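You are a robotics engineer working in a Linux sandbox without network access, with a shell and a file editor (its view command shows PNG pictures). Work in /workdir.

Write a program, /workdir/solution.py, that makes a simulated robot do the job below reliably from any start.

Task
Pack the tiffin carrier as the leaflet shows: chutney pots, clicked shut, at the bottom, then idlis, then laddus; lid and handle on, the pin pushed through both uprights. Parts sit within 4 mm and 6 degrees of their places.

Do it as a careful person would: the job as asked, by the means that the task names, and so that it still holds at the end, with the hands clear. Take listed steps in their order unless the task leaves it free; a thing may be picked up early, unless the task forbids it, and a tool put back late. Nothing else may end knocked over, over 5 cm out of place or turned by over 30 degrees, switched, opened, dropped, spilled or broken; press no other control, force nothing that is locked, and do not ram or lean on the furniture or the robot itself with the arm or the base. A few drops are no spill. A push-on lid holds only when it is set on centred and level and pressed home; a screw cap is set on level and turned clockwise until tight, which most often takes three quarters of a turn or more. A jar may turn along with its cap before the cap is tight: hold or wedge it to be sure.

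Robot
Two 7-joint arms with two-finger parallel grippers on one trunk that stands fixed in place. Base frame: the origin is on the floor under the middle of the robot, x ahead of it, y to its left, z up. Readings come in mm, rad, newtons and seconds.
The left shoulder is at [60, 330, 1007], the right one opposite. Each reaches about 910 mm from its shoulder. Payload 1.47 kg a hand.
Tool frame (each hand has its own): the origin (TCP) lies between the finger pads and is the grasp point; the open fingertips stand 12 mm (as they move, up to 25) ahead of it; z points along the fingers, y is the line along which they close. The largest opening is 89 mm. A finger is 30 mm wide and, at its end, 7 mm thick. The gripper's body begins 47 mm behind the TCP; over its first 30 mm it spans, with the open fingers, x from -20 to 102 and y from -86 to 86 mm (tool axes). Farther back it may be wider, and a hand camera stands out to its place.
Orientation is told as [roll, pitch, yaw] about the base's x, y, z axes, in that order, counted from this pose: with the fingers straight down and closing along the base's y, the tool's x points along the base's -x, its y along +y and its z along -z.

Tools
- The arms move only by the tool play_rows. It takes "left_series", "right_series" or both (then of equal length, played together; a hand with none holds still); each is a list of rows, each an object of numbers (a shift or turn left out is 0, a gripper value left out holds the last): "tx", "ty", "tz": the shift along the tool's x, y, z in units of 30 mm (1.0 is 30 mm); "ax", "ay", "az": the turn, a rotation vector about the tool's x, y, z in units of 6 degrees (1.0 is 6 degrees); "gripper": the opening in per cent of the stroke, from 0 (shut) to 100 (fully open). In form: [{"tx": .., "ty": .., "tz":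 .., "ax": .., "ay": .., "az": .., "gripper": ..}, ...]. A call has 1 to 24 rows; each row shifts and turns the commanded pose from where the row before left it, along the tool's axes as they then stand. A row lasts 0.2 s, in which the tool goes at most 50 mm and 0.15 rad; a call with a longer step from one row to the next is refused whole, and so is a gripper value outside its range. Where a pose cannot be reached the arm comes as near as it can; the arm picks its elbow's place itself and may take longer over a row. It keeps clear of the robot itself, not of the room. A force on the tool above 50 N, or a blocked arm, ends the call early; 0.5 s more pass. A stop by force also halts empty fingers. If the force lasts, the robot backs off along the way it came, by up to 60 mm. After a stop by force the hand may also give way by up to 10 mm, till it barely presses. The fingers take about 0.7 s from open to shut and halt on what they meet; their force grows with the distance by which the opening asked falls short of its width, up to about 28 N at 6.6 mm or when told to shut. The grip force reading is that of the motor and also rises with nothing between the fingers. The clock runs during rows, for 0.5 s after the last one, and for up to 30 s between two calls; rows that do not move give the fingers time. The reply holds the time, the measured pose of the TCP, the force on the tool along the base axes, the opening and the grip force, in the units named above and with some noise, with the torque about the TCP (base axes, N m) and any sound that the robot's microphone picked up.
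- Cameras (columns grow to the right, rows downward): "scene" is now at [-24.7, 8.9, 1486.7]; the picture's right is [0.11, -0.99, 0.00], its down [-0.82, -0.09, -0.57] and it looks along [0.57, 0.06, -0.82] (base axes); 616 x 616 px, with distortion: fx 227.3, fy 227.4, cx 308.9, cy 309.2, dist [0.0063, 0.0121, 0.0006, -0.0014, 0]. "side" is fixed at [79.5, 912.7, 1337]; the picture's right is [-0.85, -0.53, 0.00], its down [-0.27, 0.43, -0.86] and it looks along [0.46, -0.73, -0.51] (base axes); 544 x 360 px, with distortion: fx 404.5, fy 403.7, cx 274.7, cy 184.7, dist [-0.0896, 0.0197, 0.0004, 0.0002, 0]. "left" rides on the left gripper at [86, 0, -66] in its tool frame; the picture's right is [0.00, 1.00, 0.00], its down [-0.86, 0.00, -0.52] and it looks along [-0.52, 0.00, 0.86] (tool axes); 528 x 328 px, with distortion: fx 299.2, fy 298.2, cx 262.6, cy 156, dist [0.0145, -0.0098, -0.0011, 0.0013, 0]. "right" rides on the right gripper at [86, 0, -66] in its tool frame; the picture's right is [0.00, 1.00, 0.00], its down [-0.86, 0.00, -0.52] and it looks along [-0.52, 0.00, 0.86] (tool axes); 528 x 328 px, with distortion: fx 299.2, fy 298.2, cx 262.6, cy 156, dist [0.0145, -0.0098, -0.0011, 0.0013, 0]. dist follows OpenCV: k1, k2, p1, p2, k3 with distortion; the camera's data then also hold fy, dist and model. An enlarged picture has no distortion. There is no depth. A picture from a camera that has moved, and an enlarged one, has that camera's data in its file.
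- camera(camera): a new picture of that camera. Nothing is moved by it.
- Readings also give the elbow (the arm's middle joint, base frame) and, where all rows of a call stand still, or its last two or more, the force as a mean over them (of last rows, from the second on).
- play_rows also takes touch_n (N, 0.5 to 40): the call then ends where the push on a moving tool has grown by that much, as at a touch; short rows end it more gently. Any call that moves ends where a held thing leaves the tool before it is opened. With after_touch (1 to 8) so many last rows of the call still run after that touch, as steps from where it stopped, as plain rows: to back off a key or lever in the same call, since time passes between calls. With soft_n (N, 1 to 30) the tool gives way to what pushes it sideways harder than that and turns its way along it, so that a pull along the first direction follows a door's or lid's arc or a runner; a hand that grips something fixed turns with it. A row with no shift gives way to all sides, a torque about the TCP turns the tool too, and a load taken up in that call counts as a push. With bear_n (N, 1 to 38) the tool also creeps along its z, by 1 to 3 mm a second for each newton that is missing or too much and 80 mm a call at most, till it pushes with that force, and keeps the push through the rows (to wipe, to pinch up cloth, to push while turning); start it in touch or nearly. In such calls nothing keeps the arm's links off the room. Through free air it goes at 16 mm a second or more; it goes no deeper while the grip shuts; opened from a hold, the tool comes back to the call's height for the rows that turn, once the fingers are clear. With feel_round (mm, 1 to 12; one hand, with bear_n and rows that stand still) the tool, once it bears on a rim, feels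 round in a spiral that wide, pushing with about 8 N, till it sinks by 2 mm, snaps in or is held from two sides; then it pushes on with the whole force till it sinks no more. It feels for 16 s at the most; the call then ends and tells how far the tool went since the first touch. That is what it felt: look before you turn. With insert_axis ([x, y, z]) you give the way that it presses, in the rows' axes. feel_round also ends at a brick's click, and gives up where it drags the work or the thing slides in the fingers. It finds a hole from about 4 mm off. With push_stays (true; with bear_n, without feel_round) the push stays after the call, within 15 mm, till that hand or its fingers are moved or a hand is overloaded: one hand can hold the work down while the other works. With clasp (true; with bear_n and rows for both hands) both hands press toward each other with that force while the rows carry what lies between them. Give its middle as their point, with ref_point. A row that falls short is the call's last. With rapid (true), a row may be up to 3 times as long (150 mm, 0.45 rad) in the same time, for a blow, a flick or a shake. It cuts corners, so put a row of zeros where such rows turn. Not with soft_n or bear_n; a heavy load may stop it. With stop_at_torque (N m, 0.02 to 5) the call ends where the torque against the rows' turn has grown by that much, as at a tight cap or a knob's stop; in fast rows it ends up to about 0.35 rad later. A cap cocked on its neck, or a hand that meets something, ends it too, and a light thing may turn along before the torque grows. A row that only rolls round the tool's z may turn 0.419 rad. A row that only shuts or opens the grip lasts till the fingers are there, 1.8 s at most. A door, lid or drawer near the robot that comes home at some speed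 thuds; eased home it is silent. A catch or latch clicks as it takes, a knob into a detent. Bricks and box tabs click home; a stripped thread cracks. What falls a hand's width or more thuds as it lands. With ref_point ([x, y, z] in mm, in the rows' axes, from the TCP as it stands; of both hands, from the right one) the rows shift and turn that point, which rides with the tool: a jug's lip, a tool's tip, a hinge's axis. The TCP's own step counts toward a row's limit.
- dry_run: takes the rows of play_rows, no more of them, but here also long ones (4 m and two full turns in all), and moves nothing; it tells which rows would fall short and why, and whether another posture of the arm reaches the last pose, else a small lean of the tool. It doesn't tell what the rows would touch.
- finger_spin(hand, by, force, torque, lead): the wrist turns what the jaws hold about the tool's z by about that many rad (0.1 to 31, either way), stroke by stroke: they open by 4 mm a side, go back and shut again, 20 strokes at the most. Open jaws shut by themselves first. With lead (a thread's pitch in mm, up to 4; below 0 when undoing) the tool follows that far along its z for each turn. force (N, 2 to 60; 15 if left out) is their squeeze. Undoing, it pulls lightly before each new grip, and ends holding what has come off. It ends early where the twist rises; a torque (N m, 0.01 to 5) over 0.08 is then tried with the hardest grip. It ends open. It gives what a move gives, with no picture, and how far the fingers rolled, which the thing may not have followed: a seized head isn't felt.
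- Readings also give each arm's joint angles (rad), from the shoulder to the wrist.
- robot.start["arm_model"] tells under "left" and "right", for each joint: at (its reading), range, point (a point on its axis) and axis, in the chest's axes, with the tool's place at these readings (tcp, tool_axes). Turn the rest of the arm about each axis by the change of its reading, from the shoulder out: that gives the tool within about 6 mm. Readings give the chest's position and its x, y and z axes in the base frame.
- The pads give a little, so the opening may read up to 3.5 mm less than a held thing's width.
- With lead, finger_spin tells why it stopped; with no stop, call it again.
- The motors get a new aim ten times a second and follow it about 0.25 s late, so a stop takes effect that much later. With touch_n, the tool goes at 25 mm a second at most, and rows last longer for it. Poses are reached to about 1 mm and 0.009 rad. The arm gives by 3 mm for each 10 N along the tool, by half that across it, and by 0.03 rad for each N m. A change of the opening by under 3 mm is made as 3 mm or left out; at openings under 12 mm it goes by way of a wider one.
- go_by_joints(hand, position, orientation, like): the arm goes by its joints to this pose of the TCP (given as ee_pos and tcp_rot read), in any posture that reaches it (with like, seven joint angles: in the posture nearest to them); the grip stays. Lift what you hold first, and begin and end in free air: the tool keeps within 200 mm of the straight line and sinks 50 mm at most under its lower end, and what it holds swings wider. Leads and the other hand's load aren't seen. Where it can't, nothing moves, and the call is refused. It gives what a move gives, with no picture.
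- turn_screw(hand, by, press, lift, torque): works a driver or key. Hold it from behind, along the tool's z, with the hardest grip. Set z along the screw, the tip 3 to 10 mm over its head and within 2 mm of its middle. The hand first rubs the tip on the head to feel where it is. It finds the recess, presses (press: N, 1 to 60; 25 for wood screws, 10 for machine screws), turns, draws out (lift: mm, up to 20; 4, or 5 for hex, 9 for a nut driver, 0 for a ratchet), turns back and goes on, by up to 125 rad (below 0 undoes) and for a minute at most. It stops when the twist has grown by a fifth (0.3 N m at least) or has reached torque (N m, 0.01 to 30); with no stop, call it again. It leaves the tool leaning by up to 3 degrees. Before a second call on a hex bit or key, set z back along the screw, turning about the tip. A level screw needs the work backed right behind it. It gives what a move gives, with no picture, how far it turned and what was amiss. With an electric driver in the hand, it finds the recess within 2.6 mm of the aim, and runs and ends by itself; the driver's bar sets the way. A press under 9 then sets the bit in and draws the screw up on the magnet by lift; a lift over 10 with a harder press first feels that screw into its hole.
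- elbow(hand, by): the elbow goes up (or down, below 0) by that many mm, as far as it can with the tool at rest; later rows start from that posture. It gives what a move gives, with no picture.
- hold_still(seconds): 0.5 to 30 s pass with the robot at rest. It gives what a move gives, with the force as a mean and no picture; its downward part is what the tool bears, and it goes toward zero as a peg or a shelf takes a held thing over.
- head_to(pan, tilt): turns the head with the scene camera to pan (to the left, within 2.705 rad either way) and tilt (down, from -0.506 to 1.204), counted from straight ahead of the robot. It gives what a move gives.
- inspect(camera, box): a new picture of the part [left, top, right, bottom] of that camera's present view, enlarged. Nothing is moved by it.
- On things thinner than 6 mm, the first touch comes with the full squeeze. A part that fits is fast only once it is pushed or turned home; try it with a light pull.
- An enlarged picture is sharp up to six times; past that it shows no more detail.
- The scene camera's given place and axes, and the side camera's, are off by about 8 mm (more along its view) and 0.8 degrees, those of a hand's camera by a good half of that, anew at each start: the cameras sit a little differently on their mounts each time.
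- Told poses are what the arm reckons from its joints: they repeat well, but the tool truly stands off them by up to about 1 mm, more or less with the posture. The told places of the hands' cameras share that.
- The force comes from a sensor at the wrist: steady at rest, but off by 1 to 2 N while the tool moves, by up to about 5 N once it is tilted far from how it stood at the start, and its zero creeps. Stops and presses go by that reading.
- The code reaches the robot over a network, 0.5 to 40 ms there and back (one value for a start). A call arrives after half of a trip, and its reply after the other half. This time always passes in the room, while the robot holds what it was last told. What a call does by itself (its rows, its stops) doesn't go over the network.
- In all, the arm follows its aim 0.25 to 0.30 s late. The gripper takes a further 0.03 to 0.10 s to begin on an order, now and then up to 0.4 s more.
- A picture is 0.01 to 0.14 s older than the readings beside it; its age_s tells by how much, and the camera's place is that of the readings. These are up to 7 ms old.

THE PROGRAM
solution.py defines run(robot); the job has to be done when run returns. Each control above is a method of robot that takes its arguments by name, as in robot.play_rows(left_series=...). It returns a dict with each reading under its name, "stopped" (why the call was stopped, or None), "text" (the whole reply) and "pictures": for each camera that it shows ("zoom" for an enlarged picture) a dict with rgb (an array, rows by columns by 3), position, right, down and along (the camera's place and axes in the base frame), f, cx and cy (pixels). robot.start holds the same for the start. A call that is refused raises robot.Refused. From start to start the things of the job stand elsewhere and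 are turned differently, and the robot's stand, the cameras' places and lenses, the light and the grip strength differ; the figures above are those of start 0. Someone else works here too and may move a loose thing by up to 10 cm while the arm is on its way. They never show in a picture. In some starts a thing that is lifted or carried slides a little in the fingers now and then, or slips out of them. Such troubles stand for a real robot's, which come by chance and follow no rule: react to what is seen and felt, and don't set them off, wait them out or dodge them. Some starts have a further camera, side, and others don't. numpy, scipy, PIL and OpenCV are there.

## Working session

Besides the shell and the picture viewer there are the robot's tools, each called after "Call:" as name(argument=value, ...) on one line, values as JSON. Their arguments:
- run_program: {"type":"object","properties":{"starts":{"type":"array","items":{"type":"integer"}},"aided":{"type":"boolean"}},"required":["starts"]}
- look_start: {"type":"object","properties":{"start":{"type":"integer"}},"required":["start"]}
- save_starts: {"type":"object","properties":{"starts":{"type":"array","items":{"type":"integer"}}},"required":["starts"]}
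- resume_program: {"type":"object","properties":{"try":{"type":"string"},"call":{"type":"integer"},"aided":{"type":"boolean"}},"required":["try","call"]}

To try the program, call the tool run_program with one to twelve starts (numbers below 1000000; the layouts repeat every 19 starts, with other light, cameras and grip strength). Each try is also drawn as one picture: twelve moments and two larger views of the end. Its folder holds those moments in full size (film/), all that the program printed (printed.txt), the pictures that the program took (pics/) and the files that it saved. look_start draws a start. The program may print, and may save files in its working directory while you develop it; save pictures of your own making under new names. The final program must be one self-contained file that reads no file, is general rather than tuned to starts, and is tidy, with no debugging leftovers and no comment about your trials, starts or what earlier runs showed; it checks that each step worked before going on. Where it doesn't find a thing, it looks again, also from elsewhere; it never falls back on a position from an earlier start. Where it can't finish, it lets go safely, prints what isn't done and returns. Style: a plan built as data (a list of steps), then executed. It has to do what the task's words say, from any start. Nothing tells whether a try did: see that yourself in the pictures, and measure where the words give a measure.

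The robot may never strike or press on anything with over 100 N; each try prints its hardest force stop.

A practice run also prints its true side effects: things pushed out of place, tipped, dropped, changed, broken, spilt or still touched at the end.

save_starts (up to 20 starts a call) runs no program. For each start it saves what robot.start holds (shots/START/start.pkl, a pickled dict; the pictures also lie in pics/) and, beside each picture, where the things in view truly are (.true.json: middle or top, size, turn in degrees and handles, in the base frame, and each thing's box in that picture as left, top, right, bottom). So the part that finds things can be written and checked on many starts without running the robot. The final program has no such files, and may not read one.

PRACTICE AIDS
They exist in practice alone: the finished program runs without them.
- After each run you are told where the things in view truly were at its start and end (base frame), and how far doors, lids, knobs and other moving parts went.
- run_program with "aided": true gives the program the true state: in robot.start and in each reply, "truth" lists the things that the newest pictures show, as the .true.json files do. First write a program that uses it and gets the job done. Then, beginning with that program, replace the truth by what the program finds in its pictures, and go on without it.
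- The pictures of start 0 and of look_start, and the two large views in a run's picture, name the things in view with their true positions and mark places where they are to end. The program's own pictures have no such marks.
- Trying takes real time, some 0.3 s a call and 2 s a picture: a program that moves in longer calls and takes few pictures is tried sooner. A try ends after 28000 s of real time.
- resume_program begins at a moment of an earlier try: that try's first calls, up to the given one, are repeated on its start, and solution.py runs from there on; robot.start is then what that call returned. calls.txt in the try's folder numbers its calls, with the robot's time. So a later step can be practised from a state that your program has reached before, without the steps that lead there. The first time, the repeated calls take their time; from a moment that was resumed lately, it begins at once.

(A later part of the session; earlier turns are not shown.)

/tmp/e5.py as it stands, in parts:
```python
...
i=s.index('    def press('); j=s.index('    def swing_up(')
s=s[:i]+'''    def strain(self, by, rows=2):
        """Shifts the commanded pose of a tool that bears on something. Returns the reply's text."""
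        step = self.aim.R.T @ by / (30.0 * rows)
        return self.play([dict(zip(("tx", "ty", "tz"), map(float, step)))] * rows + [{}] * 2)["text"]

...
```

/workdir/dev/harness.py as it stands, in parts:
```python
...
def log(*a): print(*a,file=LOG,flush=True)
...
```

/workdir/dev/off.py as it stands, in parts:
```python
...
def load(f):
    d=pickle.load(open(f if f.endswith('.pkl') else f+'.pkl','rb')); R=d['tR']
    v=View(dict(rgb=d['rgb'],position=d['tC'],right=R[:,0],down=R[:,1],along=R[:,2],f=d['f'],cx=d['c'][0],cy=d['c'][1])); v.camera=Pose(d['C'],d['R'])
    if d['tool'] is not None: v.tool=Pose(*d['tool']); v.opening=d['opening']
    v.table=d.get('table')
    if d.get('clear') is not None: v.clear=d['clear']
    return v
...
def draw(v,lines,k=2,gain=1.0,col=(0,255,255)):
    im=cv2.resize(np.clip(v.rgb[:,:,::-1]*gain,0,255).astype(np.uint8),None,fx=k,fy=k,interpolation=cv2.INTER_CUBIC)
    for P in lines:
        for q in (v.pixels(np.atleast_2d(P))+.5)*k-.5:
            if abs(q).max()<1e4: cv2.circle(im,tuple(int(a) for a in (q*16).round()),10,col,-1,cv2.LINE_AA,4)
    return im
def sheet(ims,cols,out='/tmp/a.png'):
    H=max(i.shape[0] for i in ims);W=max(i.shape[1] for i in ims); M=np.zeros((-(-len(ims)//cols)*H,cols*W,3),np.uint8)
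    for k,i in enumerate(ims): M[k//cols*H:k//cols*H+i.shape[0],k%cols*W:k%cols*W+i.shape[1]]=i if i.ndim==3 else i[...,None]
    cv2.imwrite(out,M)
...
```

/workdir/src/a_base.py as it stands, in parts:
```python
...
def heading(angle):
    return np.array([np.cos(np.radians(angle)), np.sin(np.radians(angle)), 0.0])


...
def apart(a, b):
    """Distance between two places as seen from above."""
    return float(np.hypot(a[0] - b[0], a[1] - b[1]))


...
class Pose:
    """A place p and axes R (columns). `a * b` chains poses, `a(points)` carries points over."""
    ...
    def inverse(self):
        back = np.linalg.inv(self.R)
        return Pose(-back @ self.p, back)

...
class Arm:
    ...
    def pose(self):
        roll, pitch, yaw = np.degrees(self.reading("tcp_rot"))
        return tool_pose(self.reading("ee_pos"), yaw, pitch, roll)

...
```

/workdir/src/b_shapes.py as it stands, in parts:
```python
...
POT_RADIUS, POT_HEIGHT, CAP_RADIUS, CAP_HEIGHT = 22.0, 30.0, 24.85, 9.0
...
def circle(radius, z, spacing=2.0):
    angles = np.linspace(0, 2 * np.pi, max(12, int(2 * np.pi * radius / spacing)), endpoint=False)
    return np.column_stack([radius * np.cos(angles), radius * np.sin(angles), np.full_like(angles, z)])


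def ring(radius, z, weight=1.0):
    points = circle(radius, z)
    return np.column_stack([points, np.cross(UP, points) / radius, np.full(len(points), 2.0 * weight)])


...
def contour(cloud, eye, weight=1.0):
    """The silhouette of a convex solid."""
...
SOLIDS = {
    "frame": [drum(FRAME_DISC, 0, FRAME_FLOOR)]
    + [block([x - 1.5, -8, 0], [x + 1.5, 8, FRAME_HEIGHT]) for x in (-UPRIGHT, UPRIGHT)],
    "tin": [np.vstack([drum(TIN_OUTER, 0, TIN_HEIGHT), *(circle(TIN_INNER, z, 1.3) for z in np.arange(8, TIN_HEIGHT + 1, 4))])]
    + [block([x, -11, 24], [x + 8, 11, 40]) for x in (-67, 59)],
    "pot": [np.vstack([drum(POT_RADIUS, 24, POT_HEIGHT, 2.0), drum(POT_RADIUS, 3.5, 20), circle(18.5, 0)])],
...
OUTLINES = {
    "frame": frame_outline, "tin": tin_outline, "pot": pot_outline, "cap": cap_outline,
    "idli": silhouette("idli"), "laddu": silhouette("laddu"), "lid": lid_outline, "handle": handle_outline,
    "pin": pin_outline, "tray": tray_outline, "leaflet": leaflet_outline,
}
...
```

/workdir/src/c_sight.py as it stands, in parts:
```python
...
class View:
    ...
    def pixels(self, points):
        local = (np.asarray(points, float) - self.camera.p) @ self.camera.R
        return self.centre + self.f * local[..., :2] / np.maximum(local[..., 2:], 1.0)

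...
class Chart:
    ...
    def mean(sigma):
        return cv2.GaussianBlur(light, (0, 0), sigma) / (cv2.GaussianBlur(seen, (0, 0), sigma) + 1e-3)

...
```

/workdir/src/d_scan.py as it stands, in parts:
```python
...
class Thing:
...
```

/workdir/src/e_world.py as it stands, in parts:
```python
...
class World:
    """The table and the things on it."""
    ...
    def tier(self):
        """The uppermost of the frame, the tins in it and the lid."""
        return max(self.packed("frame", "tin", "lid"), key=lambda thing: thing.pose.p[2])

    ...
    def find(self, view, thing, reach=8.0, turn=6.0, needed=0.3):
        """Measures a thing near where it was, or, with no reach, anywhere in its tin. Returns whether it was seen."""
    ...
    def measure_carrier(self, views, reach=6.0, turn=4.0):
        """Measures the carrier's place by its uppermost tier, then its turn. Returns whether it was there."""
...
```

Call:
run_program(starts=[41,46,48,52,53,54], aided=true)

```text
start 41: the program ran to its end; ended at 973 s after 632 calls; force stops 0; side effects: none; picture: runs/041_start41/film.png
truly, at the start (base frame, mm): tiffin carrier frame middle [492.0, 125.0, 830.0], turned 2.0 degrees; tiffin tin middle [547.0, 268.0, 764.0], turned 176.0 degrees; tiffin tin middle [653.0, 436.0, 764.0], turned 179.0 degrees; tiffin tin middle [321.0, 561.0, 764.0], turned -38.0 degrees; green chutney pot middle [495.0, 396.0, 755.0], turned -41.0 degrees; small idli middle [622.0, -32.0, 755.0], turned -86.0 degrees; boondi laddu middle [549.0, -42.0, 761.0], turned -86.0 degrees; green chutney pot middle [424.0, 307.0, 755.0], turned -98.0 degrees; small idli middle [627.0, -109.0, 755.0], turned -86.0 degrees; boondi laddu middle [554.0, -114.0,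 761.0], turned -86.0 degrees; green chutney pot middle [340.0, 186.0, 755.0], turned 51.0 degrees; small idli middle [632.0, -186.0, 755.0], turned -86.0 degrees; boondi laddu middle [559.0, -185.0, 761.0], turned -86.0 degrees; tiffin lid middle [349.0, 2.0, 749.0], turned -3.0 degrees; tiffin handle middle [507.0, -293.0, 769.0], turned 177.0 degrees; tiffin locking pin middle [246.0, -133.0, 756.0], turned 176.0 degrees
truly, at the end (base frame, mm): tiffin carrier frame middle [492.0, 126.0, 830.0], turned 91.0 degrees; tiffin tin middle [494.0, 125.0, 768.0], turned 91.0 degrees; tiffin tin middle [493.0, 125.0, 812.0], turned -89.0 degrees; tiffin tin middle [492.0, 126.0, 856.0], turned -88.0 degrees; green chutney pot middle [480.0, 99.0, 763.0], turned 5.0 degrees; small idli middle [523.0, 126.0, 803.0], turned -71.0 degrees; boondi laddu middle [518.0, 126.0, 854.0], turned -72.0 degrees; green chutney pot middle [480.0, 149.0, 763.0], turned -158.0 degrees; small idli middle [479.0, 150.0, 803.0], turned -132.0 degrees; boondi laddu middle [481.0, 147.0, 854.0], turned -153.0 degrees; green chutney pot middle [523.0, 124.0, 763.0], turned -145.0 degrees; small idli middle [479.0, 100.0, 803.0], turned -48.0 degrees; boondi laddu middle [482.0, 106.0, 854.0], turned -11.0 degrees; tiffin lid middle [492.0, 126.0, 884.0], turned 43.0 degrees; tiffin handle middle [493.0, 127.0, 923.0], turned -90.0 degrees; tiffin locking pin middle [492.0, 119.0, 901.0], turned 180.0 degrees
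pack pot 2: no hand can bring the pot to its place
put tin 2 in the frame: the tin is not where it was
pack idli 3: the idli is not seen to sit in its place
The carrier is packed.

start 46: the program ran to its end; ended at 984 s after 622 calls; force stops 0; side effects: none; picture: runs/041_start46/film.png
truly, at the start (base frame, mm): tiffin carrier frame middle [733.0, 138.0, 830.0], turned 107.0 degrees; tiffin tin middle [674.0, 301.0, 764.0], turned -90.0 degrees; tiffin tin middle [774.0, 512.0, 764.0], turned -84.0 degrees; tiffin tin middle [492.0, 507.0, 764.0], turned -163.0 degrees; green chutney pot middle [547.0, 239.0, 755.0], turned 83.0 degrees; small idli middle [777.0, -42.0, 755.0], turned -93.0 degrees; boondi laddu middle [704.0, -43.0, 761.0], turned -93.0 degrees; green chutney pot middle [476.0, 217.0, 755.0], turned -96.0 degrees; small idli middle [773.0, -119.0, 755.0], turned -93.0 degrees; boondi laddu middle [700.0, -115.0, 761.0], turned -93.0 degrees; green chutney pot middle [559.0, 44.0, 755.0], turned -163.0 degrees; small idli middle [769.0, -196.0, 755.0], turned -93.0 degrees; boondi laddu middle [696.0, -187.0, 761.0], turned -93.0 degrees; tiffin lid middle [539.0, -70.0, 749.0], turned -93.0 degrees; tiffin handle middle [600.0, -235.0, 769.0], turned -98.0 degrees; tiffin locking pin middle [417.0, -104.0, 756.0], turned 169.0 degrees
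truly, at the end (base frame, mm): tiffin carrier frame middle [509.0, 99.0, 830.0], turned 90.0 degrees; tiffin tin middle [510.0, 99.0, 768.0], turned 90.0 degrees; tiffin tin middle [510.0, 100.0, 856.0], turned 90.0 degrees; tiffin tin middle [509.0, 99.0, 812.0], turned 91.0 degrees; green chutney pot middle [497.0, 125.0, 763.0], turned -21.0 degrees; small idli middle [494.0, 124.0, 803.0], turned 12.0 degrees; boondi laddu middle [534.0, 99.0, 854.0], turned -77.0 degrees; green chutney pot middle [541.0, 100.0, 763.0], turned -51.0 degrees; small idli middle [495.0, 73.0, 803.0], turned 168.0 degrees; boondi laddu middle [498.0, 119.0, 854.0], turned -44.0 degrees; green chutney pot middle [496.0, 73.0, 763.0], turned 17.0 degrees; small idli middle [539.0, 99.0, 803.0], turned -108.0 degrees; boondi laddu middle [498.0, 78.0, 854.0], turned -156.0 degrees; tiffin lid middle [510.0, 99.0, 884.0], turned -62.0 degrees; tiffin handle middle [509.0, 100.0, 923.0], turned 90.0 degrees; tiffin locking pin middle [510.0, 91.0, 901.0], turned -180.0 degrees
pack pot 3: the fingers met something on their way to the pot
The carrier is packed.

start 48: the program ran to its end; ended at 980 s after 638 calls; force stops 0; side effects: none; picture: runs/041_start48/film.png
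truly, at the start (base frame, mm): tiffin carrier frame middle [687.0, 104.0, 830.0], turned 72.0 degrees; tiffin tin middle [665.0, 265.0, 764.0], turned 174.0 degrees; tiffin tin middle [679.0, 433.0, 764.0], turned -24.0 degrees; tiffin tin middle [478.0, 418.0, 764.0], turned 89.0 degrees; green chutney pot middle [535.0, 266.0, 755.0], turned 14.0 degrees; small idli middle [726.0, -93.0, 755.0], turned -81.0 degrees; boondi laddu middle [655.0, -109.0, 761.0], turned -81.0 degrees; green chutney pot middle [529.0, 188.0, 755.0], turned -85.0 degrees; small idli middle [739.0, -169.0, 755.0], turned -81.0 degrees; boondi laddu middle [667.0, -180.0, 761.0], turned -81.0 degrees; green chutney pot middle [519.0, 76.0, 755.0], turned -16.0 degrees; small idli middle [751.0, -244.0, 755.0], turned -81.0 degrees; boondi laddu middle [678.0, -251.0, 761.0], turned -81.0 degrees; tiffin lid middle [485.0, -50.0, 749.0], turned -90.0 degrees; tiffin handle middle [549.0, -198.0, 769.0], turned -73.0 degrees; tiffin locking pin middle [426.0, -251.0, 756.0], turned 178.0 degrees
truly, at the end (base frame, mm): tiffin carrier frame middle [529.0, 95.0, 830.0], turned 90.0 degrees; tiffin tin middle [529.0, 95.0, 768.0], turned 89.0 degrees; tiffin tin middle [528.0, 95.0, 856.0], turned -90.0 degrees; tiffin tin middle [529.0, 96.0, 812.0], turned 89.0 degrees; green chutney pot middle [515.0, 69.0, 763.0], turned 88.0 degrees; small idli middle [558.0, 96.0, 803.0], turned -108.0 degrees; boondi laddu middle [552.0, 95.0, 854.0], turned -108.0 degrees; green chutney pot middle [514.0, 120.0, 763.0], turned -116.0 degrees; small idli middle [513.0, 121.0, 803.0], turned 48.0 degrees; boondi laddu middle [517.0, 116.0, 854.0], turned 84.0 degrees; green chutney pot middle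 [560.0, 94.0, 763.0], turned 44.0 degrees; small idli middle [514.0, 71.0, 803.0], turned -156.0 degrees; boondi laddu middle [516.0, 74.0, 854.0], turned 96.0 degrees; tiffin lid middle [529.0, 96.0, 884.0], turned 90.0 degrees; tiffin handle middle [529.0, 95.0, 923.0], turned 90.0 degrees; tiffin locking pin middle [529.0, 88.0, 901.0], turned 180.0 degrees
pack idli 2: the idli is not seen to sit in its place
pack idli 2: no hand can bring the idli to its place
The carrier is packed.

start 52: the program ran to its end; ended at 962 s after 623 calls; force stops 0; side effects: none; picture: runs/041_start52/film.png
truly, at the start (base frame, mm): tiffin carrier frame middle [576.0, 129.0, 830.0], turned -75.0 degrees; tiffin tin middle [578.0, 343.0, 764.0], turned -99.0 degrees; tiffin tin middle [555.0, 596.0, 764.0], turned 164.0 degrees; tiffin tin middle [371.0, 509.0, 764.0], turned 28.0 degrees; green chutney pot middle [460.0, 331.0, 755.0], turned -88.0 degrees; small idli middle [609.0, -51.0, 755.0], turned -103.0 degrees; boondi laddu middle [537.0, -40.0, 761.0], turned -103.0 degrees; green chutney pot middle [422.0, 248.0, 755.0], turned -173.0 degrees; small idli middle [592.0, -126.0, 755.0], turned -103.0 degrees; boondi laddu middle [521.0, -110.0, 761.0], turned -103.0 degrees; green chutney pot middle [434.0, 144.0, 755.0], turned 99.0 degrees; small idli middle [575.0, -201.0, 755.0], turned -103.0 degrees; boondi laddu middle [505.0, -180.0, 761.0], turned -103.0 degrees; tiffin lid middle [372.0, -3.0, 749.0], turned -92.0 degrees; tiffin handle middle [533.0, -312.0, 769.0], turned 154.0 degrees; tiffin locking pin middle [341.0, -201.0, 756.0], turned -164.0 degrees
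truly, at the end (base frame, mm): tiffin carrier frame middle [532.0, 94.0, 830.0], turned -90.0 degrees; tiffin tin middle [533.0, 94.0, 768.0], turned -90.0 degrees; tiffin tin middle [532.0, 94.0, 856.0], turned 90.0 degrees; tiffin tin middle [532.0, 94.0, 812.0], turned -90.0 degrees; green chutney pot middle [518.0, 68.0, 763.0], turned -28.0 degrees; small idli middle [563.0, 94.0, 803.0], turned -108.0 degrees; boondi laddu middle [555.0, 93.0, 854.0], turned 108.0 degrees; green chutney pot middle [518.0, 120.0, 763.0], turned 143.0 degrees; small idli middle [518.0, 120.0, 803.0], turned -168.0 degrees; boondi laddu middle [520.0, 115.0, 854.0], turned -153.0 degrees; green chutney pot middle [563.0, 94.0, 763.0], turned 159.0 degrees; small idli middle [518.0, 69.0, 803.0], turned -48.0 degrees; boondi laddu middle [521.0, 73.0, 854.0], turned -48.0 degrees; tiffin lid middle [532.0, 94.0, 884.0], turned 77.0 degrees; tiffin handle middle [532.0, 94.0, 923.0], turned -90.0 degrees; tiffin locking pin middle [533.0, 86.0, 901.0], turned -180.0 degrees
put tin 3 in the frame: the left hand was stopped on its way: stopped in row 11 (left hand): the held thing left the tool; the commanded pose is now the measured one
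put tin 3 in the frame: the left hand was stopped on its way: stopped in row 6 (left hand): the held thing left the tool; the commanded pose is now the measured one
The carrier is packed.

start 53: the program ran to its end; ended at 925 s after 590 calls; force stops 0; side effects: none; picture: runs/041_start53/film.png
truly, at the start (base frame, mm): tiffin carrier frame middle [614.0, -26.0, 830.0], turned 3.0 degrees; tiffin tin middle [583.0, 146.0, 764.0], turned -7.0 degrees; tiffin tin middle [666.0, 336.0, 764.0], turned -120.0 degrees; tiffin tin middle [331.0, 359.0, 764.0], turned -99.0 degrees; green chutney pot middle [444.0, 152.0, 755.0], turned 97.0 degrees; small idli middle [587.0, -161.0, 755.0], turned -95.0 degrees; boondi laddu middle [514.0, -160.0, 761.0], turned -95.0 degrees; green chutney pot middle [353.0, 81.0, 755.0], turned -100.0 degrees; small idli middle [581.0, -238.0, 755.0], turned -95.0 degrees; boondi laddu middle [508.0, -232.0, 761.0], turned -95.0 degrees; green chutney pot middle [446.0, -18.0, 755.0], turned -158.0 degrees; small idli middle [574.0, -315.0, 755.0], turned -95.0 degrees; boondi laddu middle [502.0, -304.0, 761.0], turned -95.0 degrees; tiffin lid middle [376.0, -138.0, 749.0], turned -80.0 degrees; tiffin handle middle [449.0, -468.0, 769.0], turned 167.0 degrees; tiffin locking pin middle [411.0, -326.0, 756.0], turned 160.0 degrees
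truly, at the end (base frame, mm): tiffin carrier frame middle [551.0, -22.0, 830.0], turned 91.0 degrees; tiffin tin middle [550.0, -21.0, 768.0], turned -90.0 degrees; tiffin tin middle [551.0, -20.0, 812.0], turned -89.0 degrees; tiffin tin middle [551.0, -22.0, 856.0], turned 90.0 degrees; green chutney pot middle [535.0, 5.0, 763.0], turned 67.0 degrees; small idli middle [581.0, -21.0, 803.0], turned -71.0 degrees; boondi laddu middle [575.0, -21.0, 854.0], turned -107.0 degrees; green chutney pot middle [535.0, -46.0, 763.0], turned -100.0 degrees; small idli middle [535.0, 6.0, 803.0], turned -167.0 degrees; boondi laddu middle [539.0, -1.0, 854.0], turned -152.0 degrees; green chutney pot middle [580.0, -20.0, 763.0], turned 38.0 degrees; small idli middle [536.0, -46.0, 803.0], turned -47.0 degrees; boondi laddu middle [539.0, -42.0, 854.0], turned -11.0 degrees; tiffin lid middle [551.0, -22.0, 884.0], turned -49.0 degrees; tiffin handle middle [550.0, -22.0, 923.0], turned -90.0 degrees; tiffin locking pin middle [551.0, -30.0, 901.0], turned -180.0 degrees
stand the frame within reach: the carrier is not where it was
The carrier is packed.

start 54: the program ran to its end; ended at 979 s after 615 calls; force stops 0; side effects: none; picture: runs/041_start54/film.png
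truly, at the start (base frame, mm): tiffin carrier frame middle [669.0, 78.0, 830.0], turned 7.0 degrees; tiffin tin middle [717.0, 233.0, 764.0], turned -9.0 degrees; tiffin tin middle [707.0, 480.0, 764.0], turned -171.0 degrees; tiffin tin middle [505.0, 421.0, 764.0], turned -92.0 degrees; green chutney pot middle [580.0, 298.0, 755.0], turned 115.0 degrees; small idli middle [719.0, -68.0, 755.0], turned -86.0 degrees; boondi laddu middle [646.0, -78.0, 761.0], turned -86.0 degrees; green chutney pot middle [589.0, 204.0, 755.0], turned -127.0 degrees; small idli middle [724.0, -145.0, 755.0], turned -86.0 degrees; boondi laddu middle [652.0, -150.0, 761.0], turned -86.0 degrees; green chutney pot middle [552.0, 121.0, 755.0], turned -81.0 degrees; small idli middle [730.0, -221.0, 755.0], turned -86.0 degrees; boondi laddu middle [657.0, -222.0, 761.0], turned -86.0 degrees; tiffin lid middle [480.0, -28.0, 749.0], turned 78.0 degrees; tiffin handle middle [677.0, -357.0, 769.0], turned -9.0 degrees; tiffin locking pin middle [459.0, -242.0, 756.0], turned 165.0 degrees
truly, at the end (base frame, mm): tiffin carrier frame middle [525.0, 119.0, 830.0], turned 89.0 degrees; tiffin tin middle [524.0, 118.0, 768.0], turned -92.0 degrees; tiffin tin middle [525.0, 119.0, 856.0], turned -92.0 degrees; tiffin tin middle [526.0, 119.0, 812.0], turned -91.0 degrees; green chutney pot middle [509.0, 93.0, 763.0], turned 173.0 degrees; small idli middle [555.0, 118.0, 803.0], turned -109.0 degrees; boondi laddu middle [549.0, 118.0, 854.0], turned -109.0 degrees; green chutney pot middle [511.0, 144.0, 763.0], turned -175.0 degrees; small idli middle [511.0, 145.0, 803.0], turned 47.0 degrees; boondi laddu middle [513.0, 140.0, 854.0], turned -133.0 degrees; green chutney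 pot middle [554.0, 117.0, 763.0], turned -22.0 degrees; small idli middle [511.0, 94.0, 803.0], turned 95.0 degrees; boondi laddu middle [512.0, 99.0, 854.0], turned -13.0 degrees; tiffin lid middle [524.0, 120.0, 884.0], turned -89.0 degrees; tiffin handle middle [524.0, 118.0, 923.0], turned 88.0 degrees; tiffin locking pin middle [524.0, 109.0, 901.0], turned 178.0 degrees
put tin 1 in the frame: the fingers met something on their way to the tin
pack idli 2: the idli is not seen to sit in its place
The carrier is packed.
```

```bash
cd /workdir; grep -c leant runs/041*/log.txt; cat dev/sum.py | head -30; python3 dev/sum.py 041 | cut -c1-330
```

```text
runs/041_start41/log.txt:0
runs/041_start46/log.txt:0
runs/041_start48/log.txt:0
runs/041_start52/log.txt:0
runs/041_start53/log.txt:0
runs/041_start54/log.txt:0
import sys,glob,re,os
# sum.py RUNPREFIX : troubles and large errors
for d in sorted(glob.glob(f'/workdir/runs/{sys.argv[1]}*')):
    L=open(d+'/log.txt').read().split('\n'); step=None; out=[]; last=0; worst=[]
    for l in L:
        if l.startswith('====='): step=l.split()[1]; t=l.split(' t ')[-1]
        m=re.match(r'(\d+) ',l); last=m.group(1) if m else last
        if 'TROUBLE' in l: out.append(f'   [{step}@{last}] '+l[12:110])
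        m=re.search(r'CHECK (.*) seen \[(.*?)\](?: TRUE \[(.*?)\])?',l)
        if m:
            s=[float(x) for x in m.group(2).split()]; tr=[float(x) for x in m.group(3).split()] if m.group(3) else None
            if tr and step=='20': tr[0]-=74.5
            f=lambda a:'%.1f'%((a[0]**2+a[1]**2)**.5)
            worst.append(f"{step}:{f(s)}"+(f"/{f(tr)}" if tr and step not in '678' else ''))
    print(os.path.basename(d),'last step',step,t); print('  ',' '.join(worst)); print('\n'.join(out)) if out else 0
041_start41 last step 21 973.4 cpu 81
   2:0.7/1.0 3:2.4/1.7 4:2.2/1.0 5:1.7/1.0 4:6.6/1.0 4:2.4/1.0 6:1.4 7:1.6 8:1.2 10:1.1/1.4 11:1.0/1.8 12:0.9/2.3 13:3.5/1.2 13:0.6/1.2 14:0.4/0.0 15:1.1/2.1 16:0.6/1.5 17:1.7/1.9 18:0.2/0.0 19:0.4/1.4 20:1.4/0.7
   [4@173] no hand can bring the pot to its place
   [10@312] the tin is not where it was
   [13@431] the idli is not seen to sit in its place
041_start46 last step 21 984.3 cpu 88
   2:1.3/1.4 3:1.3/0.4 4:1.5/0.6 5:0.6/0.4 4:1.4/0.4 6:1.5 7:2.2 8:0.9 10:0.9/0.0 11:0.5/0.7 12:0.6/0.5 13:0.8/0.9 14:0.1/1.4 15:0.8/1.0 16:0.5/0.8 17:0.5/1.0 18:1.1/1.0 19:0.3/1.0 20:1.6/1.0
   [5@153] the fingers met something on their way to the pot
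041_start48 last step 21 979.9 cpu 83
   2:0.5/1.0 3:0.5/1.1 4:0.1/0.9 5:1.3/0.9 4:0.1/0.9 6:1.5 7:1.1 8:1.4 10:1.1/0.0 11:0.4/0.7 12:3.4/1.5 12:0.7/1.5 13:1.1/1.4 12:3.8/1.5 12:1.1/1.5 13:0.6/1.4 14:0.5/1.0 15:0.2/1.0 16:0.3/0.2 17:0.4/1.1 18:0.7/1.0 19:0.7/0.0 20:1.5/0.7
   [12@394] the idli is not seen to sit in its place
   [12@436] no hand can bring the idli to its place
041_start52 last step 21 962.3 cpu 73
   2:0.5/1.4 3:1.1/1.7 4:1.2/1.6 5:1.3/0.9 6:0.7 7:1.1 8:1.1 10:0.8/0.0 11:0.7/1.7 12:0.4/0.9 13:0.3/0.7 14:1.0/1.0 15:1.2/1.0 16:0.6/0.2 17:0.3/1.0 18:0.4/0.0 19:0.7/0.0 20:1.5/1.0
   [14@407] the left hand was stopped on its way: stopped in row 11 (left hand): the held thing left the tool;
   [14@425] the left hand was stopped on its way: stopped in row 6 (left hand): the held thing left the tool; 
041_start53 last step 21 924.9 cpu 71
   2:1.2/1.4 3:1.2/2.4 4:1.0/2.3 5:0.7/0.6 6:1.2 7:0.3 8:1.7 10:1.0/1.0 11:0.4/0.9 12:1.2/3.0 13:1.1/1.8 14:0.6/0.0 15:0.5/0.6 16:0.3/0.5 17:0.4/1.1 18:0.4/0.0 19:0.6/1.0 20:1.2/7.8
   [1@55] the carrier is not where it was
041_start54 last step 21 979.5 cpu 75
   2:0.3/1.0 3:1.1/0.4 4:0.3/1.3 5:0.8/1.8 6:0.6 7:1.1 8:1.0 10:1.0/1.0 11:0.1/0.9 12:3.2/0.4 12:0.4/0.4 13:1.4/2.1 14:0.2/0.0 15:0.3/1.2 16:0.3/0.4 17:0.5/0.8 18:0.5/1.4 19:0.7/0.0 20:0.7/2.4
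   [2@76] the fingers met something on their way to the tin
   [12@387] the idli is not seen to sit in its place
```

```bash
cd /workdir; cat dev/vw.py | head -20; grep -n -B6 "pack pot 2 seen.*FAR" runs/041_start41/log.txt | cut -c1-150 | head -24; grep -B12 "pot 2 seen.*FAR" runs/041_start4[68]/log.txt | grep "PIC [lr]\|FAR" | cut -c1-150; python3 dev/vw.py 2 1 041_start48:394 041_start41:431 041_start54:387 041_start41:169
```

```text
exec(open('/workdir/dev/off.py').read())
# vw.py cols scale run:n run:n ...   (n with trailing r = raw)
ims=[]; run=None
for a in sys.argv[3:]:
    if ':' in a: run,a=a.split(':')
    raw=a.endswith('r'); f=f'/workdir/runs/{run}/v/{int(a.rstrip("r")):03d}.pkl'; v=load(f); d=pickle.load(open(f,'rb'))
    g=min(2.5,200/np.percentile(v.rgb,97)); k=float(sys.argv[2])
    im=draw(v,[] if raw else [P[::2] for P in d['fits'].values()],k,g)
    if not raw:
        m=cv2.resize(v.clear,im.shape[1::-1],interpolation=0); im[cv2.morphologyEx(m,cv2.MORPH_GRADIENT,np.ones((2,2)))>0]=(255,0,255)
    ims.append(label(im,run[-2:]+':'+a))
sheet(ims,int(sys.argv[1])); print(ims[0].shape)
283-170 PIC aim [ 0.2 -0.5  0. ]
284-    fit rim [492.4 126.2 743.4] yaw -88.7 tilt 0.0 d [-0.3  0.2  0. ] sup 0.84 share 1.00 ERR tin [ 0.4 -0.8 -0.6] 0 tilt 0
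285-    fit upright [492.6 125.7 739.4] yaw -89.5 tilt 0.0 d [-0.1 -0.3  0. ] sup 0.61 share 1.00 ERR frame [ 0.6 -0.3 -0.6] 1 tilt 0
286-    fit pot [523.4 126.9 747.4] yaw 165.7 tilt 0.0 d [0.7 0.8 0. ] sup 0.63 share 1.00 ERR pot [ 0.4 -0.1 -0.6] -51 tilt 0
287-  check pack pot 1 seen [1.4 0.4 0. ] TRUE [1.4 1.  0. ] yaw -53.0 tilt 0 
288-    fit pot [480.4 150.2 747.4] yaw -59.3 tilt 0.0 d [-0.3 -0.2  0. ] sup 0.57 share 1.00 ERR pot [ 2.4 -0.8 -0.6] -82 tilt 0
289:  check pack pot 2 seen [-2.9 -1.9  0. ] TRUE [-0.9 -0.4  0. ] yaw -67.0 tilt 0 FAR
--
298-    fit upright [492.4 125.6 739.4] yaw -89.5 tilt 0.0 d [-0.1 -0.   0. ] sup 0.62 share 1.00 ERR frame [ 0.4 -0.4 -0.6] 1 tilt 0
299-    fit pot [523.8 126.9 747.4] yaw 165.7 tilt 0.0 d [ 0.4 -0.   0. ] sup 0.55 share 1.00 ERR pot [ 0.8 -0.1 -0.6] -51 tilt 0
300-  check pack pot 1 seen [1.8 0.4 0. ] TRUE [1.4 1.  0. ] yaw -53.0 tilt 0 
301-    fit pot [479.7  99.9 747.4] yaw 45.4 tilt 0.0 d [-0.4  0.3  0. ] sup 0.59 share 1.00 ERR pot [ 1.7 -1.1 -0.6] 40 tilt 0
302-  check pack pot 3 seen [-0.4  1.9  0. ] TRUE [-0.9  0.4  0. ] yaw -85.0 tilt 0 
303-    fit pot [483.3 148.7 747.4] yaw -59.3 tilt 0.0 d [0.7 0.1 0. ] sup 0.47 share 1.00 ERR pot [ 5.3 -2.3 -0.6] -82 tilt 0
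304:  CHECK pack pot 2 seen [-5.6 -3.5  0. ] TRUE [-0.9 -0.4  0. ] yaw -67.0 tilt 0 FAR
runs/041_start46/log.txt-187 PIC left
runs/041_start46/log.txt:  check pack pot 2 seen [-2.3 -2.5  0. ] TRUE [ 0.4 -0.   0. ] yaw 69.0 tilt 0 FAR
runs/041_start48/log.txt-170 PIC left
runs/041_start48/log.txt:  check pack pot 2 seen [-3.2 -3.2  0. ] TRUE [-0.1 -0.9  0. ] yaw -26.0 tilt 0 FARTraceback (most recent call last):
  File "/workdir/dev/vw.py", line 6, in <module>
    raw=a.endswith('r'); f=f'/workdir/runs/{run}/v/{int(a.rstrip("r")):03d}.pkl'; v=load(f); d=pickle.load(open(f,'rb'))
                                                                                    ~~~~^^^
  File "<string>", line 4, in load
FileNotFoundError: [Errno 2] No such file or directory: '/workdir/runs/041_start41/v/169.pkl'
```

```bash
cd /workdir; python3 dev/vw.py 2 1 041_start48:394 041_start41:431 041_start54:387 041_start41:170 041_start46:187 041_start48:170
```

```text
(328, 528, 3)
```

View /tmp/a.png

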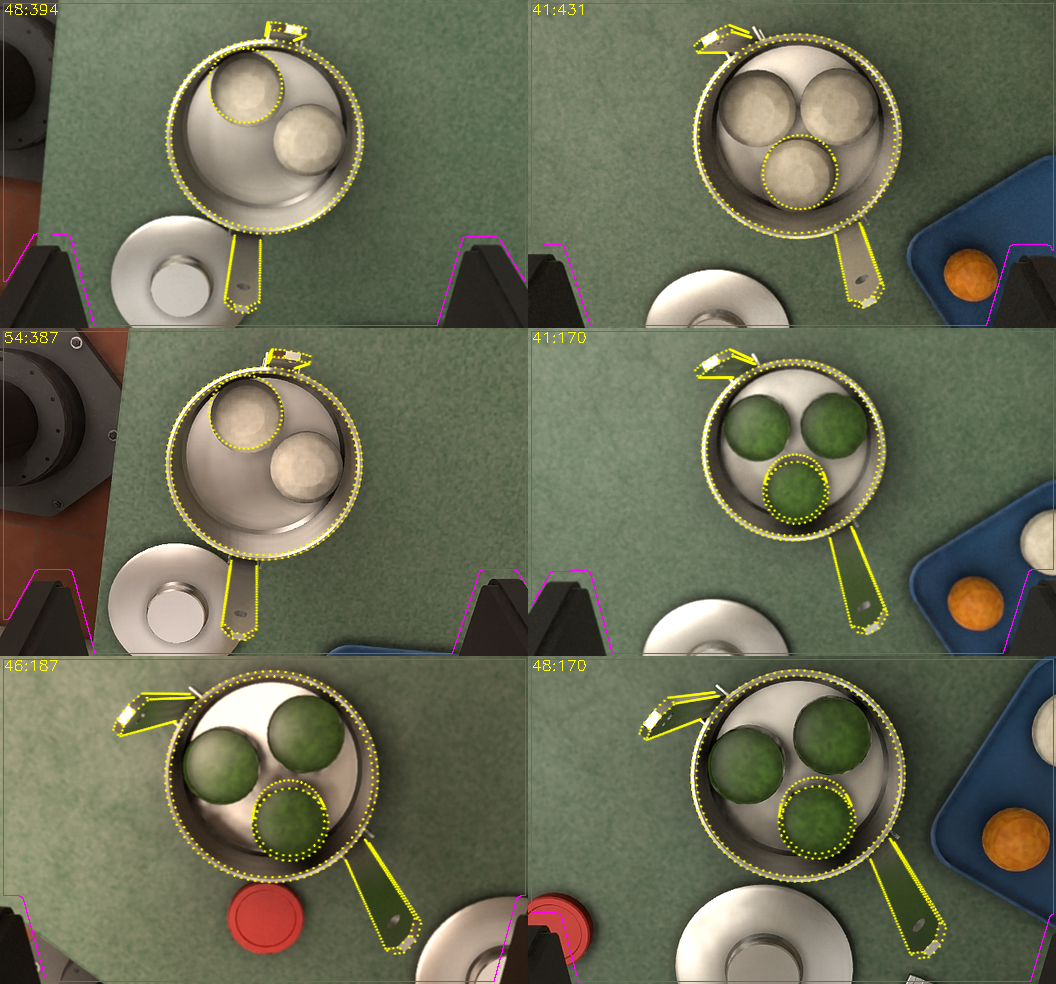

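```bash
cd /workdir; cat > /tmp/q1.py <<'P'
exec(open('/workdir/dev/off.py').read())
import re
np.set_printoptions(precision=1,suppress=True,linewidth=200)
def world_of(d,top):
    w=World(top); w.things=[Thing(a,Pose(p,R),b) for a,p,R,b in d['world']]; return w
def overlooks(pat='04[01]_*'):
  for run in sorted(glob.glob('/workdir/runs/'+pat)):
    top=pickle.load(open(run+'/state02.pkl','rb'))['top']; n=None; seen=set(); step=0
    for l in open(run+'/log.txt'):
        if l.startswith('====='): step=int(l.split()[1])
        m=re.match(r'(\d+) PIC (left|right)',l)
        if m: n=int(m[1])
        if 'CHECK' in l and n not in seen and step in (3,4,5,11,12,13,15,16,17):
            seen.add(n); f=f'{run}/v/{n:03d}.pkl'; d=pickle.load(open(f,'rb')); T=d['truth']; T=T['things'] if isinstance(T,dict) else T
            if not T: continue
            v=load(f); w=world_of(d,top)
            if not w.measure_carrier([v]): continue
            tins=[t for t in T if 'tin' in t['name'].split() and apart(t['centre'],w.tier.pose.p)<6]
            pairs=[]
            for th in w.contents:
                c=[t for t in T if th.kind in t['name'].split() and apart(t['centre'],th.pose.p)<9]
                if c: pairs.append((th,np.array([*c[0]['centre'][:2],th.pose.p[2]])))
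            yield run[-11:],n,v,w,pairs
if __name__=='__main__':
    ims=[]
    for run,n,v,w,pairs in overlooks('041_start4[68]'):
        if (run[-2:],n) in (('48',394),('48',170)):
            k=3; im=draw(v,[],k,min(2.5,230/np.percentile(v.rgb,99))); im2=im.copy()
            for th,p in pairs:
                P=Pose(p); S=P(OUTLINES[th.kind](P.inverse()(v.camera.p))[::3,:3])
                for q in (v.pixels(S)+.5)*k-.5: cv2.circle(im2,tuple(int(a) for a in (q*16).round()),14,(0,0,255),-1,cv2.LINE_AA,4)
            c=(v.pixels(w.tier.pose([0,0,25]))*k).astype(int); ims+=[i[max(c[1]-290,0):c[1]+250,c[0]-270:c[0]+270] for i in (im,im2)]
    sheet(ims,2)
P
python3 /tmp/q1.py
```

```text
(no output)
```

View /tmp/a.png

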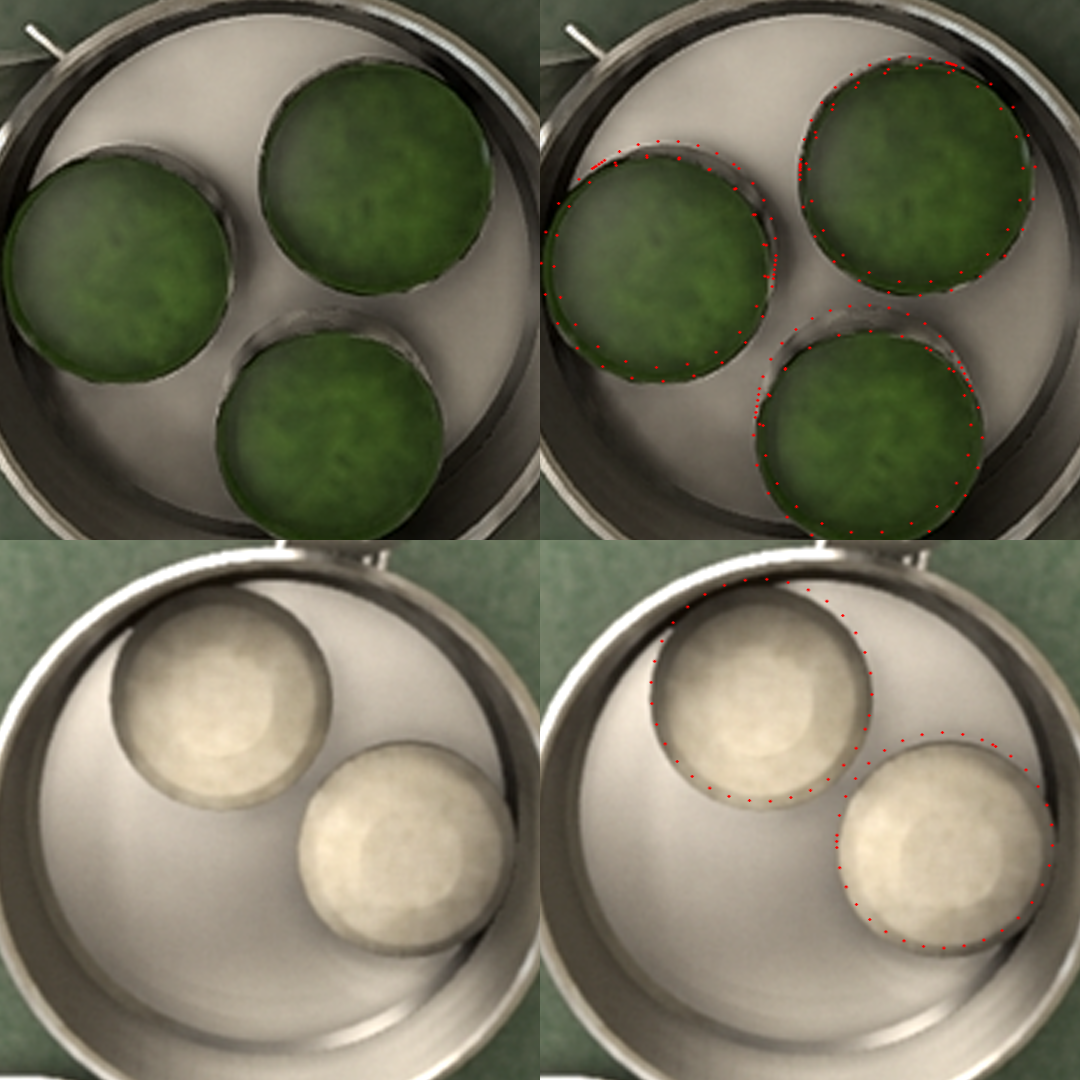

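```bash
cd /workdir; cat > /tmp/q2.py <<'P'
exec(open('/tmp/q1.py').read().split("if __name__")[0])
data=[x for x in overlooks()]
print(len(data))
rng=np.random.default_rng(0)
def et(boost):
    def edge_tensor(rgb, sigma):
        L=np.log(rgb+12.0); m=L.mean(-1,keepdims=True)
        smooth=cv2.GaussianBlur(m[...,0],(0,0),sigma)[...,None]+boost*cv2.GaussianBlur(L-m,(0,0),sigma)
        dx, dy = cv2.Sobel(smooth, -1, 1, 0), cv2.Sobel(smooth, -1, 0, 1)
        tensor = np.dstack([(a * b).sum(-1) for a, b in ((dx, dx), (dx, dy), (dy, dy))])
        energy = (tensor[..., 0] + tensor[..., 2])[rgb.max(-1) > 0]
        return tensor / np.float32(max(np.median(energy), 0.004 / sigma ** 2))
    return edge_tensor
def pot2(wl,r=21.5):
    def o(eye):
        wall=contour(SOLIDS["pot"][0],eye); wall=wall[wall[:,2]<POT_HEIGHT-0.1]; wall[:,6]*=wl
        return np.vstack([wall,ring(r,POT_HEIGHT)])
    return o
def ev(name,kinds):
    E=collections.defaultdict(list); rng=np.random.default_rng(0)
    for run,n,v,w,pairs in data:
        v.tensors={}
        for th,p in pairs:
            if th.kind not in kinds: continue
            for pert in (1.0,4.0):
                old=th.pose; th.pose=Pose(p+pert*heading(rng.uniform(0,360)),old.R); ok=w.find(v,th); E[th.kind,pert].append((*(th.pose.p-p)[:2],ok)); th.pose=old
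    for k,e in E.items():
        e=np.array(e); d=np.hypot(*(e[:,:2]-np.median(e[:,:2],0)).T)[e[:,2]>0]
        print(name,k,len(e),'unseen',int((e[:,2]==0).sum()),'bias',np.median(e[:,:2],0),'p50,90,max',np.percentile(d,[50,90,100]).round(1),'>2:',(d>2).sum())
if __name__=='__main__':
  ev('base',('pot','idli','laddu'))
  base=OUTLINES['pot']
  for wl,r in ((0.3,21.5),(0.1,21.2)):
    OUTLINES['pot']=pot2(wl,r); ev(f'mouth {wl} {r}',('pot',))
  for b in (2,3.5):
    edge_tensor=et(b); ev(f'boost {b}',('pot','idli','laddu'))
P
python3 /tmp/q2.py
```

```text
117
base ('pot', 1.0) 87 unseen 0 bias [ 0.2 -0.1] p50,90,max [0.9 1.8 5.5] >2: 5
base ('pot', 4.0) 87 unseen 0 bias [ 0.2 -0.1] p50,90,max [0.8 1.8 5.5] >2: 5
base ('idli', 1.0) 90 unseen 0 bias [-0.1 -0.3] p50,90,max [0.8 2.4 3.4] >2: 15
base ('idli', 4.0) 90 unseen 0 bias [-0.2 -0.1] p50,90,max [0.8 2.7 3.5] >2: 15
base ('laddu', 1.0) 66 unseen 0 bias [-0.2 -0.3] p50,90,max [0.7 1.4 1.6] >2: 0
base ('laddu', 4.0) 66 unseen 0 bias [-0.2 -0.3] p50,90,max [0.7 1.4 1.6] >2: 0
mouth 0.3 21.5 ('pot', 1.0) 87 unseen 0 bias [-0.2 -0.1] p50,90,max [0.9 1.7 5.5] >2: 4
mouth 0.3 21.5 ('pot', 4.0) 87 unseen 0 bias [-0.2 -0.1] p50,90,max [0.9 1.7 5.5] >2: 5
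mouth 0.1 21.2 ('pot', 1.0) 87 unseen 0 bias [-0.2 -0.1] p50,90,max [1.  2.2 5.7] >2: 12
mouth 0.1 21.2 ('pot', 4.0) 87 unseen 0 bias [-0.2 -0.1] p50,90,max [1.  2.1 5.7] >2: 11
boost 2 ('pot', 1.0) 87 unseen 0 bias [-0.3 -0. ] p50,90,max [0.9 1.7 3.1] >2: 7
boost 2 ('pot', 4.0) 87 unseen 0 bias [-0.3 -0.1] p50,90,max [0.9 1.6 3.1] >2: 7
boost 2 ('idli', 1.0) 90 unseen 0 bias [-0.1 -0.3] p50,90,max [0.7 2.2 3.4] >2: 10
boost 2 ('idli', 4.0) 90 unseen 0 bias [-0.1 -0.2] p50,90,max [0.8 2.6 3.5] >2: 13
boost 2 ('laddu', 1.0) 66 unseen 0 bias [-0.2 -0.3] p50,90,max [0.7 1.4 1.6] >2: 0
boost 2 ('laddu', 4.0) 66 unseen 0 bias [-0.2 -0.3] p50,90,max [0.7 1.4 1.6] >2: 0
boost 3.5 ('pot', 1.0) 87 unseen 0 bias [-0.3  0. ] p50,90,max [0.9 1.5 3. ] >2: 3
boost 3.5 ('pot', 4.0) 87 unseen 0 bias [-0.2 -0. ] p50,90,max [0.8 1.5 3. ] >2: 3
boost 3.5 ('idli', 1.0) 90 unseen 0 bias [-0.1 -0.3] p50,90,max [0.7 1.7 3.3] >2: 4
boost 3.5 ('idli', 4.0) 90 unseen 0 bias [-0.1 -0.3] p50,90,max [0.7 1.8 3.3] >2: 6
boost 3.5 ('laddu', 1.0) 66 unseen 0 bias [-0.2 -0.3] p50,90,max [0.7 1.4 1.6] >2: 0
boost 3.5 ('laddu', 4.0) 66 unseen 0 bias [-0.2 -0.3] p50,90,max [0.7 1.4 1.6] >2: 0
```

```bash
cd /workdir; cat > /tmp/q3.py <<'P'
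exec(open('/tmp/q2.py').read().split("if __name__")[0]+'\n')
def et(boost,lum,cs=1.0):
    def edge_tensor(rgb, sigma):
        L=np.log(rgb+12.0); m=L.mean(-1,keepdims=True)
        smooth=lum*cv2.GaussianBlur(m[...,0],(0,0),sigma)[...,None]+boost*cv2.GaussianBlur(L-m,(0,0),sigma*cs)
        dx, dy = cv2.Sobel(smooth, -1, 1, 0), cv2.Sobel(smooth, -1, 0, 1)
        tensor = np.dstack([(a * b).sum(-1) for a, b in ((dx, dx), (dx, dy), (dy, dy))])
        energy = (tensor[..., 0] + tensor[..., 2])[rgb.max(-1) > 0]
        return tensor / np.float32(max(np.median(energy), 0.004 / sigma ** 2))
    return edge_tensor
base=OUTLINES['pot']
for b,l,cs in ((3.5,1,1),(6,1,1),(3,0.3,1),(3,0,1),(5,0.5,1.5)):
    edge_tensor=et(b,l,cs); OUTLINES['pot']=base; ev(f'boost {b} {l} {cs}',('pot','idli'))
    OUTLINES['pot']=pot2(0.3); ev(f'   mouth',('pot',))
P
sed -i 's/^exec(open(.\/tmp\/q1.py.).read().split("if __name__")\[0\])/exec(open("\/tmp\/q1.py").read().split("if __na"+"me__")[0])/' /tmp/q2.py; python3 /tmp/q3.py | grep -v ", 1.0)"
```

```text
117
boost 3.5 1 1 ('pot', 4.0) 87 unseen 0 bias [ 0.1 -0.2] p50,90,max [0.9 1.5 1.8] >2: 0
boost 3.5 1 1 ('idli', 4.0) 90 unseen 0 bias [-0.1 -0.3] p50,90,max [0.7 1.6 3.3] >2: 2
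   mouth ('pot', 4.0) 87 unseen 0 bias [-0.2  0.1] p50,90,max [0.8 1.5 2. ] >2: 0
boost 6 1 1 ('pot', 4.0) 87 unseen 0 bias [ 0.1 -0.1] p50,90,max [0.8 1.4 1.8] >2: 0
boost 6 1 1 ('idli', 4.0) 90 unseen 0 bias [-0.1 -0.3] p50,90,max [0.7 1.6 2.4] >2: 2
   mouth ('pot', 4.0) 87 unseen 0 bias [-0.2  0.1] p50,90,max [0.8 1.5 2. ] >2: 0
boost 3 0.3 1 ('pot', 4.0) 87 unseen 0 bias [ 0.1 -0.1] p50,90,max [0.8 1.4 1.9] >2: 0
boost 3 0.3 1 ('idli', 4.0) 90 unseen 0 bias [-0.1 -0.2] p50,90,max [0.7 1.6 2.2] >2: 1
   mouth ('pot', 4.0) 87 unseen 0 bias [-0.1  0.1] p50,90,max [0.8 1.5 1.9] >2: 0
boost 3 0 1 ('pot', 4.0) 87 unseen 0 bias [ 0.1 -0.1] p50,90,max [0.8 1.5 1.9] >2: 0
boost 3 0 1 ('idli', 4.0) 90 unseen 4 bias [ 0.  -0.3] p50,90,max [0.6 1.5 2. ] >2: 1
   mouth ('pot', 4.0) 87 unseen 0 bias [-0.2  0.2] p50,90,max [0.8 1.5 2. ] >2: 0
boost 5 0.5 1.5 ('pot', 4.0) 87 unseen 0 bias [ 0.1 -0.1] p50,90,max [0.9 1.4 1.8] >2: 0
boost 5 0.5 1.5 ('idli', 4.0) 90 unseen 0 bias [-0.1 -0.3] p50,90,max [0.7 1.6 2.3] >2: 2
   mouth ('pot', 4.0) 87 unseen 0 bias [-0.2  0.1] p50,90,max [0.8 1.5 1.9] >2: 0
```

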